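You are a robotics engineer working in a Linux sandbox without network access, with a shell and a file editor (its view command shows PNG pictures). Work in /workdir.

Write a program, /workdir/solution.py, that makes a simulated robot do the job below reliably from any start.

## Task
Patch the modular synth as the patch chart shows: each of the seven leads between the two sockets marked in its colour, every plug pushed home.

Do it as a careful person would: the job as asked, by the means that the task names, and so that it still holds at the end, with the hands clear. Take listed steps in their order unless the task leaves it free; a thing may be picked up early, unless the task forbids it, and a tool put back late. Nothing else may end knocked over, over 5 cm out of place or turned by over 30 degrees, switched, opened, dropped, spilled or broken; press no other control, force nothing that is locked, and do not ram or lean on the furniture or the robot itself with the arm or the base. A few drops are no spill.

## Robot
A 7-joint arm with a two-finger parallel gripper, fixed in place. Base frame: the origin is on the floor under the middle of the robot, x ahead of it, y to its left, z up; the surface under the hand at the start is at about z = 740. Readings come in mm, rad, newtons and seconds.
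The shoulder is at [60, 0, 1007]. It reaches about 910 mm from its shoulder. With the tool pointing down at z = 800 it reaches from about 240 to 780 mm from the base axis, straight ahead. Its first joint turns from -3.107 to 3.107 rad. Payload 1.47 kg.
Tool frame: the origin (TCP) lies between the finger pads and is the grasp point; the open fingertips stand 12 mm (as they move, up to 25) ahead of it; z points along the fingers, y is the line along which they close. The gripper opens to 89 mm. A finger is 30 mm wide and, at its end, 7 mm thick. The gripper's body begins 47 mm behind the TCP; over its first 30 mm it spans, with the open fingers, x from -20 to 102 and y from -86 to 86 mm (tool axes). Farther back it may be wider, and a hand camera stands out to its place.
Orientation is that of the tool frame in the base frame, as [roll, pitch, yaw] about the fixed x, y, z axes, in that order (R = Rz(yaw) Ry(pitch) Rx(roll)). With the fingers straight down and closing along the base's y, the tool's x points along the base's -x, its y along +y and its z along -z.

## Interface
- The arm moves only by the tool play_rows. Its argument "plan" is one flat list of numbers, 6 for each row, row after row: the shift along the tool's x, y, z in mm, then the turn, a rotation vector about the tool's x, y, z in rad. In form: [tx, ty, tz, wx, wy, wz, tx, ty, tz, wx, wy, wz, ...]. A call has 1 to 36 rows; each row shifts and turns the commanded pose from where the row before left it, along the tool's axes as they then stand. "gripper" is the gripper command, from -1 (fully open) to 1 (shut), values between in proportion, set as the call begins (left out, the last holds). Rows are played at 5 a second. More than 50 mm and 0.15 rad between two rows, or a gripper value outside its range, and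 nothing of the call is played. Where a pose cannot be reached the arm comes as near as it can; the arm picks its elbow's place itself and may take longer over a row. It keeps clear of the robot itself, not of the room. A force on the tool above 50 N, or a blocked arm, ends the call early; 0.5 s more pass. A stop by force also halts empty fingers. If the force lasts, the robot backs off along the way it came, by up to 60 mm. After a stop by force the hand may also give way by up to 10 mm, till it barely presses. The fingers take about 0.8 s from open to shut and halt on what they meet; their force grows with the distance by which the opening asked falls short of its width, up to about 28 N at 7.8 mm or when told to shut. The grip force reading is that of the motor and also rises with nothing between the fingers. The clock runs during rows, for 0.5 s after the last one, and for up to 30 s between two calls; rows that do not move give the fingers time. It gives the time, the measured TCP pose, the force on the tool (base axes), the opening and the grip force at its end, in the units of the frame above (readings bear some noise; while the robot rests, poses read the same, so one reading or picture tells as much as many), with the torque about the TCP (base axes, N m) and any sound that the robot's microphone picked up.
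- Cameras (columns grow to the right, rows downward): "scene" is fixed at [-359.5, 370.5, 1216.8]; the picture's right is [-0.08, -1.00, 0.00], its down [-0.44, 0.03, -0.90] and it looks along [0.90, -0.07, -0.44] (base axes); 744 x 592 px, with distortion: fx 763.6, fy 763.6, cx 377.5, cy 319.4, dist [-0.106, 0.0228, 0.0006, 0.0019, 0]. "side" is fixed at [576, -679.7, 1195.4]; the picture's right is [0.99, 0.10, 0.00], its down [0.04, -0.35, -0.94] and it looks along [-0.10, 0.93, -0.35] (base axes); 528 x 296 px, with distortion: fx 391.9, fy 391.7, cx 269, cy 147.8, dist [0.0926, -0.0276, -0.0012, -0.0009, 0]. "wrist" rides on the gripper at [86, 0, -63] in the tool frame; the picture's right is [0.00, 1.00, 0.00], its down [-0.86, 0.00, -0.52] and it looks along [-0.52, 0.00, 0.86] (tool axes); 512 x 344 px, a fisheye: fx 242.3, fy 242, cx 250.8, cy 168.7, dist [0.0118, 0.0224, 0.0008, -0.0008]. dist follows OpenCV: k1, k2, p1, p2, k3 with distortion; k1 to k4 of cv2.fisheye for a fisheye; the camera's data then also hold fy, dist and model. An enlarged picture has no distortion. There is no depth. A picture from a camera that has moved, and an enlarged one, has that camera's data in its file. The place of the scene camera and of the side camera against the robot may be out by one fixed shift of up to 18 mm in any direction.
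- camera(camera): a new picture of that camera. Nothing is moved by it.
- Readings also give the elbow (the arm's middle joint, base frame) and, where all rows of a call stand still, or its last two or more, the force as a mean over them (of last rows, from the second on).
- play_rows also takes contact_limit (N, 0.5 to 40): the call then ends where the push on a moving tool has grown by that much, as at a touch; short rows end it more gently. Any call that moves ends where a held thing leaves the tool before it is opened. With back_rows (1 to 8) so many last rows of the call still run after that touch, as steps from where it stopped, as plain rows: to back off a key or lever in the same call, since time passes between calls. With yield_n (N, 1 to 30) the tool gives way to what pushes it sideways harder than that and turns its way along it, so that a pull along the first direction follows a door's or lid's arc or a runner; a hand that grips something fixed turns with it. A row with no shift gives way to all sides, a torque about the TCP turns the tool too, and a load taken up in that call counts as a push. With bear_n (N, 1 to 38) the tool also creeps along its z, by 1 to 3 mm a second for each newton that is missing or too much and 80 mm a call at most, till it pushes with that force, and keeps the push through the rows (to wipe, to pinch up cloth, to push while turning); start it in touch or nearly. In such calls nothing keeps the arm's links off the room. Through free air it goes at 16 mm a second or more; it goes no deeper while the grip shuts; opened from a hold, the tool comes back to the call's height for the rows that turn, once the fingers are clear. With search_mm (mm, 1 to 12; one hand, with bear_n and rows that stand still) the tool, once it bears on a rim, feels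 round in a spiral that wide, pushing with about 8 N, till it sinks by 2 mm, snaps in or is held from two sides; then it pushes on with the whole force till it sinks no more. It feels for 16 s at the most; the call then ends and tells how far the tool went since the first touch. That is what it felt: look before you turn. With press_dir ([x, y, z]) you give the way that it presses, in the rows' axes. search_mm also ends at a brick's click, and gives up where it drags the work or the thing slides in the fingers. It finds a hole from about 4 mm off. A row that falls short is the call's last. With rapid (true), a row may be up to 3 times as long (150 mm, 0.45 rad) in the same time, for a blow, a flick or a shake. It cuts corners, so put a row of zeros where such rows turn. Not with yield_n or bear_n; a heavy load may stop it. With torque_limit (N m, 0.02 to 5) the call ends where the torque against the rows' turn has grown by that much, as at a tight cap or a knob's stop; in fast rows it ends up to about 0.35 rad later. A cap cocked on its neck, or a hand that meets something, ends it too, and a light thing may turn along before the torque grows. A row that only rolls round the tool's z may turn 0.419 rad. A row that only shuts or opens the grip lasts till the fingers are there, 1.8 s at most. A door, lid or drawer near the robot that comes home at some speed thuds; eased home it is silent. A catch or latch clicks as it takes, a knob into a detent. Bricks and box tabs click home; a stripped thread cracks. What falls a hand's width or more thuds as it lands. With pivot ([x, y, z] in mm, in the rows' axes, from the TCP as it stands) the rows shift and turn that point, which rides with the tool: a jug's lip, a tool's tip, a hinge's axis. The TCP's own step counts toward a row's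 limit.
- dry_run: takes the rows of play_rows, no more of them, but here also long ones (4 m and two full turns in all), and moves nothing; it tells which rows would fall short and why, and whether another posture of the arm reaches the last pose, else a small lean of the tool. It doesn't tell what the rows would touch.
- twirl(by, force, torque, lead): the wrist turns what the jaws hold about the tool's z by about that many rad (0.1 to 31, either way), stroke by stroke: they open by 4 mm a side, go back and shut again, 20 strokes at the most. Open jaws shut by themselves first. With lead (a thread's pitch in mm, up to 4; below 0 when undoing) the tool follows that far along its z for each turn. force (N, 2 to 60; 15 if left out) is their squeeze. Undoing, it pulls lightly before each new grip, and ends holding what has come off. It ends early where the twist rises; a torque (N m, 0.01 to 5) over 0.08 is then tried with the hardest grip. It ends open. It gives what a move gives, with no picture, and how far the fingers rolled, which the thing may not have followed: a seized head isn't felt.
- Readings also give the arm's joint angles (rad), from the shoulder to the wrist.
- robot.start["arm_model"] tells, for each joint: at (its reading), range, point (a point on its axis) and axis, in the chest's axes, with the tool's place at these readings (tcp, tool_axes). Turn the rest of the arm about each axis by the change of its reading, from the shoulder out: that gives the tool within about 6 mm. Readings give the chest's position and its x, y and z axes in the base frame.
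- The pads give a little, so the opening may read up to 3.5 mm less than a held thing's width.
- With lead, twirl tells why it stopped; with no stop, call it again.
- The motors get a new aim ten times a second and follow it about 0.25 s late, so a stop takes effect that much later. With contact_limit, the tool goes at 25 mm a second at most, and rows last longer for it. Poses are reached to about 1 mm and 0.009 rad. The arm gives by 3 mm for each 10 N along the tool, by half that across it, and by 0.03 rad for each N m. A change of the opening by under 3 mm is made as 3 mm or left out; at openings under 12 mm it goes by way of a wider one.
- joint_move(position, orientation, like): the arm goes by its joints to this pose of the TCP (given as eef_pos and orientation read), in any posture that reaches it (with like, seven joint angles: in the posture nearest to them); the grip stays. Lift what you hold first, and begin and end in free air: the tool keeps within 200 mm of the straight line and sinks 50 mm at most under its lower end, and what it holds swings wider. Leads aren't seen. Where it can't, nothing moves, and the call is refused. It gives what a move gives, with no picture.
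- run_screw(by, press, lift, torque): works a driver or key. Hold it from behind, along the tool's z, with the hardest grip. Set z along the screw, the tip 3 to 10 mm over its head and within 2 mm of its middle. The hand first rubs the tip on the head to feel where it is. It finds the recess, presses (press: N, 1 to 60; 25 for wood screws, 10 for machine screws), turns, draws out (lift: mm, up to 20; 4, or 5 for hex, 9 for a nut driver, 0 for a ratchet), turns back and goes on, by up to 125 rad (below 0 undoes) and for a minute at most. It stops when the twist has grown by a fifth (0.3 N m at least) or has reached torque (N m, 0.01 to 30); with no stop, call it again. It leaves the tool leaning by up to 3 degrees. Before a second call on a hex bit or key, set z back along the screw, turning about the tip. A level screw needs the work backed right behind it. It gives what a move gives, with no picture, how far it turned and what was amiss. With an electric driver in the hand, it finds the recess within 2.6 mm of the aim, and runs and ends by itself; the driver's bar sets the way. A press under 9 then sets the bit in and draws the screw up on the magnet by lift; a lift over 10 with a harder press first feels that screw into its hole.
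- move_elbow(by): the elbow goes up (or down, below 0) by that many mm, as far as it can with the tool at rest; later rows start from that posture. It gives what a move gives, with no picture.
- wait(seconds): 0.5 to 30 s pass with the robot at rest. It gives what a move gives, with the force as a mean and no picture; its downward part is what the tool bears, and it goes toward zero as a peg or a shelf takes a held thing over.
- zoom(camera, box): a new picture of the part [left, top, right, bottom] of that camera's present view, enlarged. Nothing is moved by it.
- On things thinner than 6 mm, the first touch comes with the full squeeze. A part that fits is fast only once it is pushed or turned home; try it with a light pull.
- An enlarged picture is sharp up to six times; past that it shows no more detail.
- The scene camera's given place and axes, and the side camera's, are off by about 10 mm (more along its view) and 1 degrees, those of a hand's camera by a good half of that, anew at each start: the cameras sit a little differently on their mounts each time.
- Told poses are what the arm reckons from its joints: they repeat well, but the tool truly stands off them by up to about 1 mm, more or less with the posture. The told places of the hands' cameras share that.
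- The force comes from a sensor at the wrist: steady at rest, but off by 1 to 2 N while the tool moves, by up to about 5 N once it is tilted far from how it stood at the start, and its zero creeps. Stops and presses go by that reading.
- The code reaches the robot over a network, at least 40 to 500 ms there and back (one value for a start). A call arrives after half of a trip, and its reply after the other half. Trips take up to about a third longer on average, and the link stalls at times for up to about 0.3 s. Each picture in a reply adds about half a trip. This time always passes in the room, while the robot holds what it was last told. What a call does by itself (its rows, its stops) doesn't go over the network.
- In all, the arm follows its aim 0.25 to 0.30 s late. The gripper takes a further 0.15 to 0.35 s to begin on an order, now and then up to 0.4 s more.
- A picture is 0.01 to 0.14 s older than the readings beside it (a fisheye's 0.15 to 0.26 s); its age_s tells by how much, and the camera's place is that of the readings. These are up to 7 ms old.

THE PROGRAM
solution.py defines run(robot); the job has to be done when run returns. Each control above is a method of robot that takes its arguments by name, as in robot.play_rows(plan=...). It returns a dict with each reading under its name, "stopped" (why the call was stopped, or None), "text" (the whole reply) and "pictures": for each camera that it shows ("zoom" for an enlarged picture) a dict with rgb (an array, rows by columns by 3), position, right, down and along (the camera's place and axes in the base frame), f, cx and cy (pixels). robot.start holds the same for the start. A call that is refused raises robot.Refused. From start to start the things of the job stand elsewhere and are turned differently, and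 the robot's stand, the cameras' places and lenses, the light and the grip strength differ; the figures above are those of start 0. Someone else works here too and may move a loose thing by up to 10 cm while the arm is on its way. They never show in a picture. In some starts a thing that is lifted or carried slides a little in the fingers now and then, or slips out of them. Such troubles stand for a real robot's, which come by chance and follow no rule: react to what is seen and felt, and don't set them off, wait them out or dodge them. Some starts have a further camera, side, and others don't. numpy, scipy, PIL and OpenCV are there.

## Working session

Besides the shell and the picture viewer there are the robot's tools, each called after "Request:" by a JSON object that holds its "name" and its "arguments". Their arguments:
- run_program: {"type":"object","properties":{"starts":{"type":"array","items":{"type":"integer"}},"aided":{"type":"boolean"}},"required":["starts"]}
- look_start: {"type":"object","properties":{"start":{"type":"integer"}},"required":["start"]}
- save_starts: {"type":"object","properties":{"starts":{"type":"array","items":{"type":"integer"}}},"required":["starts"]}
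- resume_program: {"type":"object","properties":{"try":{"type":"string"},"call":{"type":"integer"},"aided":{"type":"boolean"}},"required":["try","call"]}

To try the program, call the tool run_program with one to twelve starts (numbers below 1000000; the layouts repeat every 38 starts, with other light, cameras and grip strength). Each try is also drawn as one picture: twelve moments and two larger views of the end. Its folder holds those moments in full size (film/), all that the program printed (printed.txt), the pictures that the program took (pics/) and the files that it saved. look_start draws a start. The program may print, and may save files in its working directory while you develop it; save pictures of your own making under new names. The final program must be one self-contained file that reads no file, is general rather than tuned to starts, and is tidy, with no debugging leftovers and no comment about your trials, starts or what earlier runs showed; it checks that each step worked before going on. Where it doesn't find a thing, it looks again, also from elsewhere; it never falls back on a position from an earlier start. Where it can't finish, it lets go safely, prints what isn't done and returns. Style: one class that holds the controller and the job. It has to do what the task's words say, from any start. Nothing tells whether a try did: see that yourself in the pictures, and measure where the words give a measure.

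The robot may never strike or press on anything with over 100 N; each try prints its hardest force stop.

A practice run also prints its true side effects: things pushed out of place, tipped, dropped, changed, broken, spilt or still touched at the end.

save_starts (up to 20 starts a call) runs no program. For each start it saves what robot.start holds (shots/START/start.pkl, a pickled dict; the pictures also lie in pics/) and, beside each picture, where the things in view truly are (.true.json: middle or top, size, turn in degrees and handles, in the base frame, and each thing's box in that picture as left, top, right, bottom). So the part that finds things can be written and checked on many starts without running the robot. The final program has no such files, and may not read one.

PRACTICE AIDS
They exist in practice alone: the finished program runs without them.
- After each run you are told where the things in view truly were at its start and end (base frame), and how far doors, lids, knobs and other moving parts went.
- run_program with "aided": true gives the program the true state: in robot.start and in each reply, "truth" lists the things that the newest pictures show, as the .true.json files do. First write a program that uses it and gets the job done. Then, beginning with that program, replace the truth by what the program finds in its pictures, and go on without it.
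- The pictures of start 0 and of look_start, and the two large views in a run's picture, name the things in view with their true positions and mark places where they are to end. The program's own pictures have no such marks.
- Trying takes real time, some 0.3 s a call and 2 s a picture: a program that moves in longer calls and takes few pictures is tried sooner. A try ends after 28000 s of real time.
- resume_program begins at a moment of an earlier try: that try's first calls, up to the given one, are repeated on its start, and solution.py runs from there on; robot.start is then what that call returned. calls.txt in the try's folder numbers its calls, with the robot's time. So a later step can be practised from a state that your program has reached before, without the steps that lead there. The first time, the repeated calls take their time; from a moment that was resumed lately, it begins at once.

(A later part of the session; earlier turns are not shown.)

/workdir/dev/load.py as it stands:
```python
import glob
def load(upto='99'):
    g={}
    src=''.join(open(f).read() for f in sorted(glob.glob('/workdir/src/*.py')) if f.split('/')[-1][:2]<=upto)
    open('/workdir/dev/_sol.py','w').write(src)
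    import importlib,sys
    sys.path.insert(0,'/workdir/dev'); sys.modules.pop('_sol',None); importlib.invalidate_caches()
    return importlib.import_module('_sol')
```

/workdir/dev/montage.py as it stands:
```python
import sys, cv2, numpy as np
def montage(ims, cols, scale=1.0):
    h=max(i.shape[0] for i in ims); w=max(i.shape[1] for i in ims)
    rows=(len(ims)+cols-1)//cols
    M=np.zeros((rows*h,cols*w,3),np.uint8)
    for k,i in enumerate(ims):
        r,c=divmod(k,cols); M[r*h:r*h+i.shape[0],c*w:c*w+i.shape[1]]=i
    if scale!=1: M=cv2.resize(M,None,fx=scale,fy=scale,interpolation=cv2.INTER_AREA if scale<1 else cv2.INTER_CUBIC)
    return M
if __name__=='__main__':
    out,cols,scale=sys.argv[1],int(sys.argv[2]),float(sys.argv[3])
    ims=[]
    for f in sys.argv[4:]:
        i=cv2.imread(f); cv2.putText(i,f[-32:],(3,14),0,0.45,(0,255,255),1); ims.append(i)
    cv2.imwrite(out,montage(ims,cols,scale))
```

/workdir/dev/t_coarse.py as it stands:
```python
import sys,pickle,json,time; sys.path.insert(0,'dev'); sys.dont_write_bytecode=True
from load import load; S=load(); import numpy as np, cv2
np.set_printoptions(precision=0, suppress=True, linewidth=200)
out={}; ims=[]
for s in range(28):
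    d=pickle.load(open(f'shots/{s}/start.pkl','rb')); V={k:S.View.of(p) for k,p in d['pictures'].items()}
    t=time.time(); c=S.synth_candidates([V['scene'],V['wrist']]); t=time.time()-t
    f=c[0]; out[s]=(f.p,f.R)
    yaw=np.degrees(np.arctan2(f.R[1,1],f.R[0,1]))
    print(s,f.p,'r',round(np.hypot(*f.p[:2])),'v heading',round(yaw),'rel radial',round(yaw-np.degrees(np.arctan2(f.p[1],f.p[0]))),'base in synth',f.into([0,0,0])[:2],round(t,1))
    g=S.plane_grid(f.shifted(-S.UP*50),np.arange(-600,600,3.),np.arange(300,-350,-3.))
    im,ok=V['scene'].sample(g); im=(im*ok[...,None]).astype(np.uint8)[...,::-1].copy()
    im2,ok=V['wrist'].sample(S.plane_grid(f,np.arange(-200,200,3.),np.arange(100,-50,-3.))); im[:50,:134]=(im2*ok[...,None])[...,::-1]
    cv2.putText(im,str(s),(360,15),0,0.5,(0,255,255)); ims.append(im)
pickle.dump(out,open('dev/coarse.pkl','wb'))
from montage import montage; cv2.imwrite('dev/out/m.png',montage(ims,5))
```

View /workdir/dev/out/m.png

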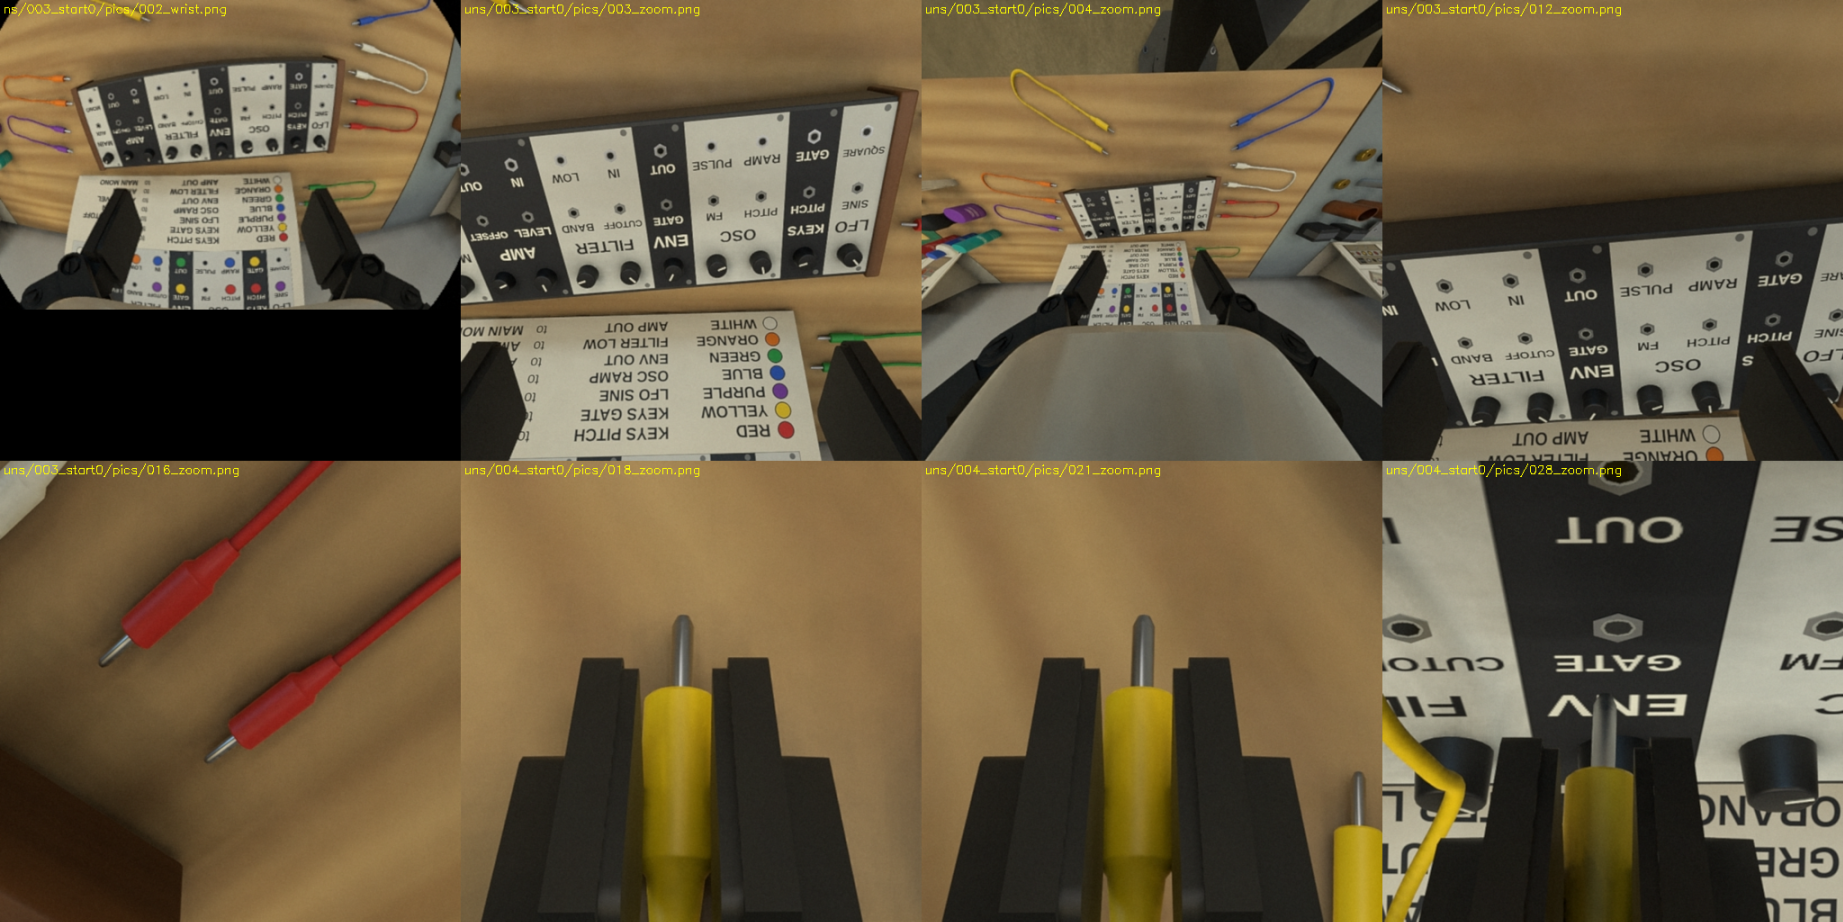

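View /workdir/dev/out/m2.png

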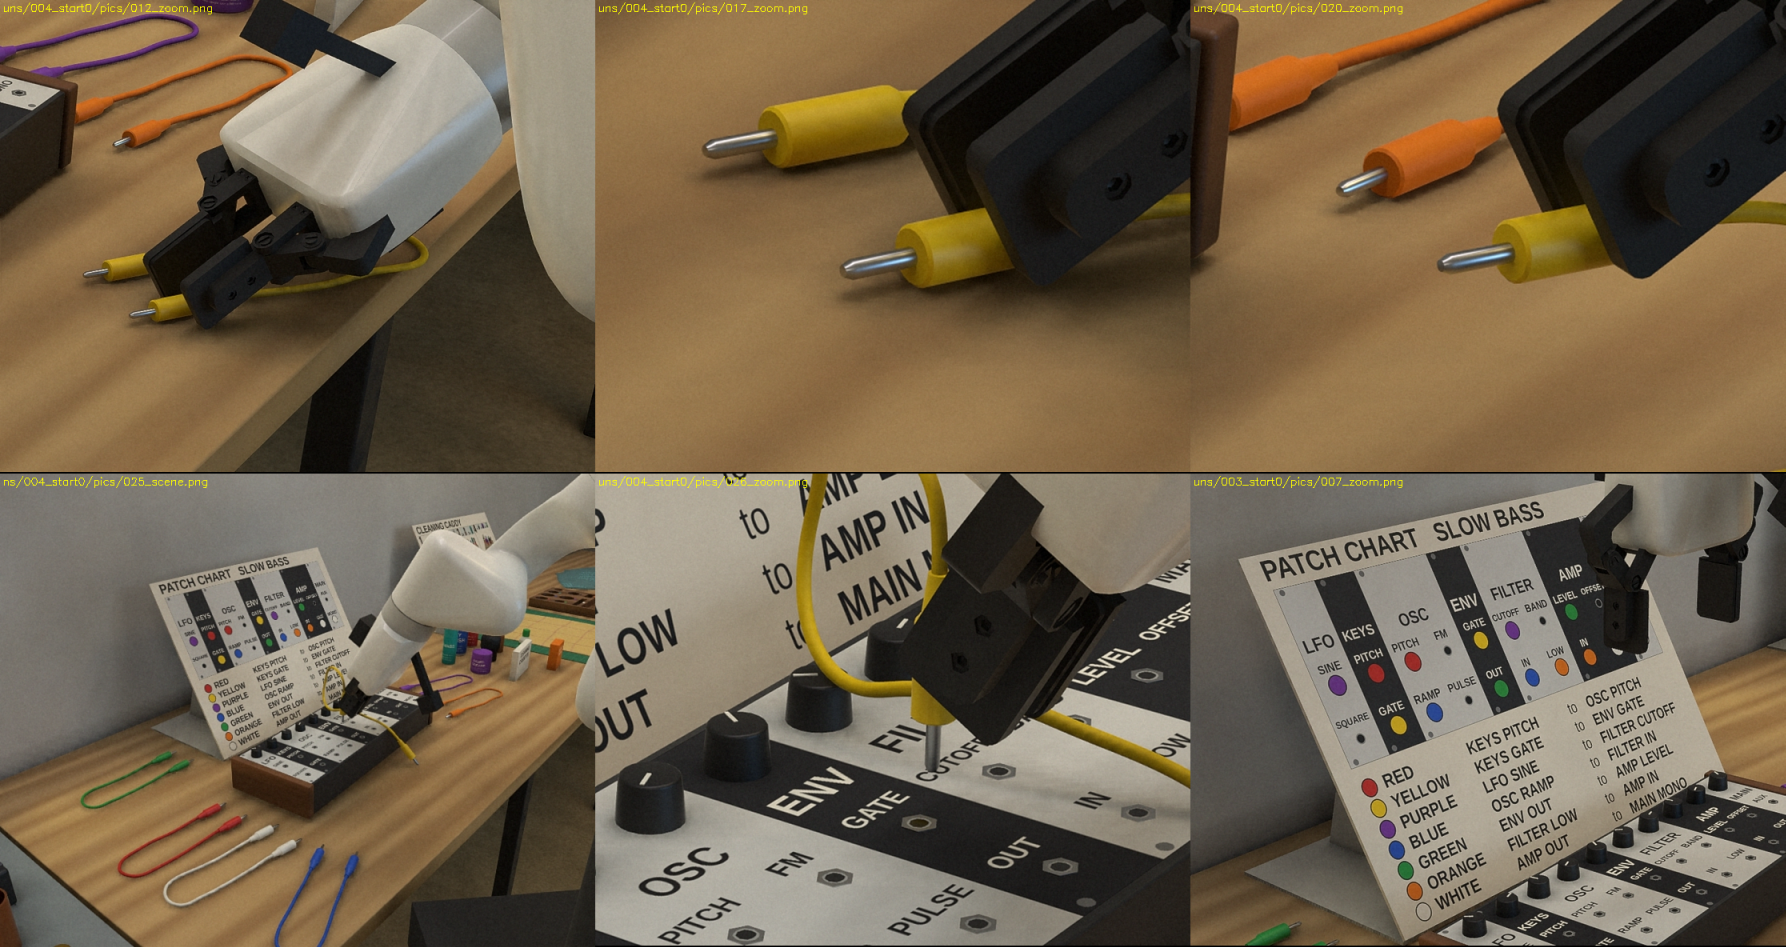

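```bash
cd /workdir; python3 -c "
import pickle,numpy as np
np.set_printoptions(precision=3,suppress=True,linewidth=200)
for s in (0,1,2):
    d=pickle.load(open(f'shots/{s}/start.pkl','rb')); print([k for k in d]); print(d['arm_model']); print(d['eef_pos'],d['joint angles'],d['chest position'],d['chest axes'])
"; tail -30 runs/003_start0/printed.txt | cut -c1-900; cat shots/0/pics/000_wrist.true.json | head -c 1500
```

```text
['stopped', 'text', 't', 'eef_pos', 'orientation', 'wrist_force', 'ft_torque', 'gripper_width', 'grasp_force', 'joint angles', 'elbow', 'chest position', 'chest axes', 'pictures', 'arm_model']
{'at': [0.58364, -0.05986, -0.00611, 1.90573, -0.00087, 1.29573, -2.56354], 'range': [[-3.05433, 3.05433], [-2.02458, 2.05949], [-3.05433, 3.05433], [-0.05236, 3.15905], [-3.05433, 3.05433], [-1.65806, 3.10669], [-3.05433, 3.05433]], 'point': [[60.0, 0.0, 0.0], [60.0, 0.0, 0.0], [45.4, -9.7, 292.5], [89.3, 18.9, 295.6], [383.1, 210.4, 277.2], [383.1, 210.4, 277.2], [446.8, 251.9, 180.2]], 'axis': [[0.0, 0.0, 1.0], [-0.5511, 0.8345, 0.0], [-0.05, -0.033, 0.9982], [-0.5459, 0.8378, 0.0004], [0.8063, 0.5255, -0.2716], [-0.5461, 0.8377, -0.0005], [0.0003, -0.0004, -1.0]], 'slides': [False, False, False, False, False, False, False], 'tcp': [446.8, 251.8, 30.4], 'tool_axes': [[-1.0, 0.0003, -0.0003], [0.0003, 1.0, -0.0004], [0.0003, -0.0004, -1.0]]}
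[446.6, 251.8, 1037.4] [0.583, -0.059, -0.007, 1.906, 0.0, 1.295, -2.564] [-0.2, -0.1, 1007.1] [[1.0, 0.0, 0.0], [0.0, 1.0, 0.0], [0.0, 0.0, 1.0]]
['stopped', 'text', 't', 'eef_pos', 'orientation', 'wrist_force', 'ft_torque', 'gripper_width', 'grasp_force', 'joint angles', 'elbow', 'chest position', 'chest axes', 'pictures', 'arm_model']
{'at': [1.32313, -0.91001, -0.94492, 2.24676, -0.69796, 1.54898, -2.50472], 'range': [[-3.05433, 3.05433], [-2.02458, 2.05949], [-3.05433, 3.05433], [-0.05236, 3.15905], [-3.05433, 3.05433], [-1.65806, 3.10669], [-3.05433, 3.05433]], 'point': [[60.0, 0.0, 0.0], [60.0, 0.0, 0.0], [3.3, -224.3, 179.8], [49.2, -216.4, 204.1], [354.8, -51.3, 255.7], [354.8, -51.3, 255.7], [415.9, -6.4, 158.6]], 'axis': [[0.0, 0.0, 1.0], [-0.9695, 0.2452, 0.0], [-0.1936, -0.7654, 0.6138], [-0.446, 0.6259, 0.6398], [0.8028, 0.5958, -0.0232], [-0.596, 0.803, -0.0035], [0.001, -0.0036, -1.0]], 'slides': [False, False, False, False, False, False, False], 'tcp': [416.1, -6.9, 8.8], 'tool_axes': [[-1.0, -0.0016, -0.001], [-0.0016, 1.0, -0.0036], [0.001, -0.0036, -1.0]]}
[416.0, -7.0, 1015.8] [1.323, -0.909, -0.944, 2.246, -0.698, 1.548, -2.505] [0.0, -0.0, 1006.9] [[1.0, 0.0, 0.0], [0.0, 1.0, 0.0], [0.0, 0.0, 1.0]]
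['stopped', 'text', 't', 'eef_pos', 'orientation', 'wrist_force', 'ft_torque', 'gripper_width', 'grasp_force', 'joint angles', 'elbow', 'chest position', 'chest axes', 'pictures', 'arm_model']
{'at': [-0.78435, -0.23824, 0.29287, 2.1677, 0.07313, 1.20358, 2.61485], 'range': [[-3.05433, 3.05433], [-2.02458, 2.05949], [-3.05433, 3.05433], [-0.05236, 3.15905], [-3.05433, 3.05433], [-1.65806, 3.10669], [-3.05433, 3.05433]], 'point': [[60.0, 0.0, 0.0], [60.0, 0.0, 0.0], [11.1, 48.8, 284.7], [56.3, 25.1, 296.6], [359.7, -144.3, 245.7], [359.7, -144.3, 245.7], [425.4, -182.5, 148.6]], 'axis': [[0.0, 0.0, 1.0], [0.7063, 0.7079, 0.0], [-0.1671, 0.1667, 0.9718], [0.4777, 0.8759, -0.0681], [0.8073, -0.4682, -0.3593], [0.5018, 0.865, 0.0], [-0.0002, 0.0001, -1.0]], 'slides': [False, False, False, False, False, False, False], 'tcp': [425.4, -182.4, -1.2], 'tool_axes': [[-1.0, -0.0011, 0.0002], [-0.0011, 1.0, 0.0001], [-0.0002, 0.0001, -1.0]]}
[425.4, -182.3, 1005.8] [-0.784, -0.237, 0.293, 2.168, 0.073, 1.204, 2.615] [-0.1, 0.1, 1007.1] [[1.0, 0.0004, 0.0], [-0.0004, 1.0, 0.0], [0.0, 0.0, 1.0]]
go [485.56 246.16 990.  ] err [ 0.14  0.54 -0.5 ] [2.59 2.49 2.47] F [-0.1, 0.4, -0.1] w 88.8 0.1 t 3.8 None
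t: 3.8
eef_pos: [485.7, 246.7, 989.5]
orientation: [3.138, 0.0, -2.375]
wrist_force: [-0.1, 0.4, -0.1]
ft_torque: [-0.06, -0.01, 0.0]
gripper_width: 88.8
grasp_force: 0.1
joint angles: [2.428, -0.99, -1.347, 1.826, -0.951, 1.611, -2.716]
elbow: [273.9, -117.0, 1177.0]
joints allow a turn about the tool's z of: [6.283, -0.349]
chest position: [-0.2, 0.0, 1007.1]
chest axes: [[1.0, 0.0, 0.0], [0.0, 1.0, -0.0001], [0.0, 0.0001, 1.0]]
['stopped', 'text', 't', 'eef_pos', 'orientation', 'wrist_force', 'ft_torque', 'gripper_width', 'grasp_force', 'joint angles', 'elbow', "joints allow a turn about the tool's z of", 'chest position', 'chest axes', 'truth', 'pictures'] []
taken
1.69 times; it has an f, cx and cy of its own {'position': array([ 423.7,  187.4, 1053.3]), 'right': array([-0.69,  0.72,  0.  ]), 'down': array([0.62, 0.59, 0.52]), 'along': array([ 0.37,  0.36, -0.85]), 'f': 410.1, 'cx': 243.3, 'cy': 304.7, 'age_s': 0.217, 'rgb': (512, 512, 3)}
0.49 times; it has an f, cx and cy of its own {'position': array([ 423.7,  187.4, 1053.3]), 'right': array([-0.69,  0.72,  0.  ]), 'down': array([0.62, 0.59, 0.52]), 'along': array([ 0.37,  0.36, -0.85]), 'f': 119.4, 'cx': 255.8, 'cy': 255.8, 'age_s': 0.222, 'rgb': (512, 512, 3)}
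4.91 times; it has an f, cx and cy of its own {'position': array([ 423.7,  187.4, 1053.3]), 'right': array([-0.69,  0.72,  0.  ]), 'down': array([0.62, 0.59, 0.52]), 'along': array([ 0.37,  0.36, -0.85]), 'f': 1190.9, 'cx': 260.1, 'cy': 353.4, 'age_s': 0.213, 'rgb': (512, 512, 3)}
2.15 times; it has an f, cx and cy of its own {'position': array([-359.5,  370.5, 1216.8]), 'right': array([-0.08, -1.  ,  0.  ]), 'down': array([-0.44,  0.03, -0.9 ]), 'along': array([ 0.9 , -0.07, -0.44]), 'f': 1640.8, 'cx': 477.1, 'cy': 502.0, 'age_s': 0.028, 'rgb': (590, 744, 3)}
go [456.68 218.49 890.  ] err [-0.38 -0.09  0.8 ] [ 1.81 -1.04 -1.53] F [-0.3, -0.2, 0.1] w 88.8 0.0 t 8.5 None
go [350. 430. 850.] err [ 1.4 -0.3 -1.7] [-3.6  -2.99 -6.6 ] F [0.5, -0.2, -0.1] w 88.8 0.1 t 11.4 None
grip 0 44.5 0.0 [-0.2, -0.1, 0.0] 15.4
grip 0.5 22.4 0.1 [-0.2, 0.0, 0.1] 18.1
grip 0.7 13.1 0.1 [-0.4, 0.0, -0.1] 20.5
grip 1 0.0 21.0 [-0.1, -0.2, 0.1] 23.2
{'stopped': None, 'text': 'would fall short: row 2 (row 2: joint 1 at its end (1 is at the shoulder); short by 788.0 mm and 0.0 rad; no clear posture reaches the last pose from here)', 'would fall short': 'row 2 (row 2: joint 1 at its end (1 is at the shoulder); short by 788.0 mm and 0.0 rad; no clear posture reaches the last pose from here)', 'truth': [{'name': 'red patch lead', 'centre': [283.0, 505.0, 742.0], 'corners': [[315.0, 436.0, 745.0], [348.0, 466.0, 745.0], [256.0, 556.0, 742.0], [233.0, 532.0, 742.0]], 'top_z': 745.0}, {'name': 'red patch plug', 'centre': [331.0, 419.0, 745.0], 'size': [10.0, 10.0, 50.0], 'yaw': -135.0, 'tilt': 90, 'foot_top_z': [740.0, 750.0]}, {'name': 'red patch plug', 'centre': [364.0, 448.0, 745.0], 'size': [10.0, 10.0, 50.0], 'yaw': -135.0, 'tilt': 90, 'foot_top_z': [740.0, 750.0]}, {'name': 'yellow patch lead',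 'centre': [489.0, -21.0, 742.0], 'corner
{"time_s": 0.0, "things": [{"name": "red patch lead", "centre": [283.0, 505.0, 742.0], "corners": [[315.0, 436.0, 745.0], [348.0, 466.0, 745.0], [256.0, 556.0, 742.0], [233.0, 532.0, 742.0]], "top_z": 745.0, "box": [360, -41, 457, 55]}, {"name": "red patch plug", "centre": [331.0, 419.0, 745.0], "size": [10.0, 10.0, 50.0], "yaw": -135.0, "tilt": 90, "foot_top_z": [740.0, 750.0], "box": [346, 9, 379, 38]}, {"name": "red patch plug", "centre": [364.0, 448.0, 745.0], "size": [10.0, 10.0, 50.0], "yaw": -135.0, "tilt": 90, "foot_top_z": [740.0, 750.0], "box": [362, 33, 393, 61]}, {"name": "yellow patch lead", "centre": [489.0, -21.0, 742.0], "corners": [[487.0, -83.0, 742.0], [518.0, -76.0, 742.0], [491.0, 55.0, 745.0], [448.0, 44.0, 745.0]], "top_z": 745.0, "box": [68, 98, 132, 144]}, {"name": "yellow patch plug", "centre": [442.0, 67.0, 745.0], "size": [10.0, 10.0, 50.0], "yaw": -162.0, "tilt": 90, "foot_top_z": [740.0, 750.0], "box": [119, 90, 146, 103]}, {"name": "yellow patch plug", "centre": [485.0, 79.0, 745.0], "size": [10.0, 10.0, 50.0], "yaw": -162.0, "tilt": 90, "foot_top_z": [740.0, 750.0], "box": [129, 114, 155, 126]}, {"name": "purple patch lead", "centre": [802.0, -9.0, 742.0], "corners": [[815.0, -69.0, 742.0], [844.0, -56.0, 742.0], [785.0, 66.0, 745.0], [747.0, 44.0, 745.0]], "top_z": 745.0}, {"name": "purple patch plug", "centre": [735.0, 65.0, 745.0], "size": [10.0, 10.0, 50.0], "yaw": -148.0, "tilt": 90, "foot_top_z": [740.0, 750.0], "box": [153, 226, 172, 237
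```

```bash
cd /workdir; python3 dev/t_coarse.py | cut -c1-120
```

```text
0 [500. 220. 792.] r 546 v heading 51 rel radial 27 base in synth [-250. -486.] 2.0
1 [590. 315. 792.] r 669 v heading 45 rel radial 17 base in synth [-194. -640.] 2.0
2 [ 470. -135.  792.] r 489 v heading 3 rel radial 19 base in synth [-159. -462.] 2.1
3 [ 495. -160.  792.] r 520 v heading 0 rel radial 18 base in synth [-160. -495.] 2.0
4 [505. 215. 792.] r 549 v heading 45 rel radial 22 base in synth [-205. -509.] 2.0
5 [ 450. -160.  792.] r 478 v heading 0 rel radial 20 base in synth [-160. -450.] 1.9
6 [515. 330. 792.] r 612 v heading 45 rel radial 12 base in synth [-131. -598.] 1.8
7 [490. 325. 792.] r 588 v heading 45 rel radial 11 base in synth [-117. -576.] 2.1
8 [ 470. -195.  792.] r 509 v heading -3 rel radial 20 base in synth [-170. -480.] 2.0
9 [495. -80. 792.] r 501 v heading -6 rel radial 3 base in synth [ -28. -501.] 2.1
10 [450. 400. 792.] r 602 v heading 45 rel radial 3 base in synth [ -35. -601.] 2.1
11 [ 435. -155.  792.] r 462 v heading 3 rel radial 23 base in synth [-178. -426.] 2.1
12 [ 395. -135.  792.] r 417 v heading -3 rel radial 16 base in synth [-114. -402.] 2.1
13 [425. 350. 792.] r 551 v heading 45 rel radial 6 base in synth [ -53. -548.] 2.1
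14 [ 405. -170.  792.] r 439 v heading -9 rel radial 14 base in synth [-105. -427.] 1.9
15 [435. 310. 792.] r 534 v heading 45 rel radial 10 base in synth [ -88. -527.] 2.1
16 [415. 330. 792.] r 530 v heading 45 rel radial 7 base in synth [ -60. -527.] 2.1
17 [525. 275. 792.] r 593 v heading 48 rel radial 20 base in synth [-206. -556.] 1.9
18 [400. 335. 792.] r 522 v heading 45 rel radial 5 base in synth [ -46. -520.] 1.9
19 [480. 320. 792.] r 577 v heading 48 rel radial 14 base in synth [-143. -559.] 2.0
20 [ 520. -145.  792.] r 540 v heading 3 rel radial 19 base in synth [-172. -512.] 1.9
21 [495. -30. 792.] r 496 v heading -3 rel radial 0 base in synth [  -4. -496.] 1.9
22 [495. 290. 792.] r 574 v heading 45 rel radial 15 base in synth [-145. -555.] 2.0
23 [500. -95. 792.] r 509 v heading -3 rel radial 8 base in synth [ -69. -504.] 2.0
24 [505. -35. 792.] r 506 v heading 0 rel radial 4 base in synth [ -35. -505.] 1.9
25 [550. 265. 792.] r 611 v heading 48 rel radial 22 base in synth [-231. -565.] 2.1
26 [475. 235. 792.] r 530 v heading 54 rel radial 28 base in synth [-246. -469.] 2.2
27 [450. 350. 792.] r 570 v heading 42 rel radial 4 base in synth [ -41. -569.] 2.2
```

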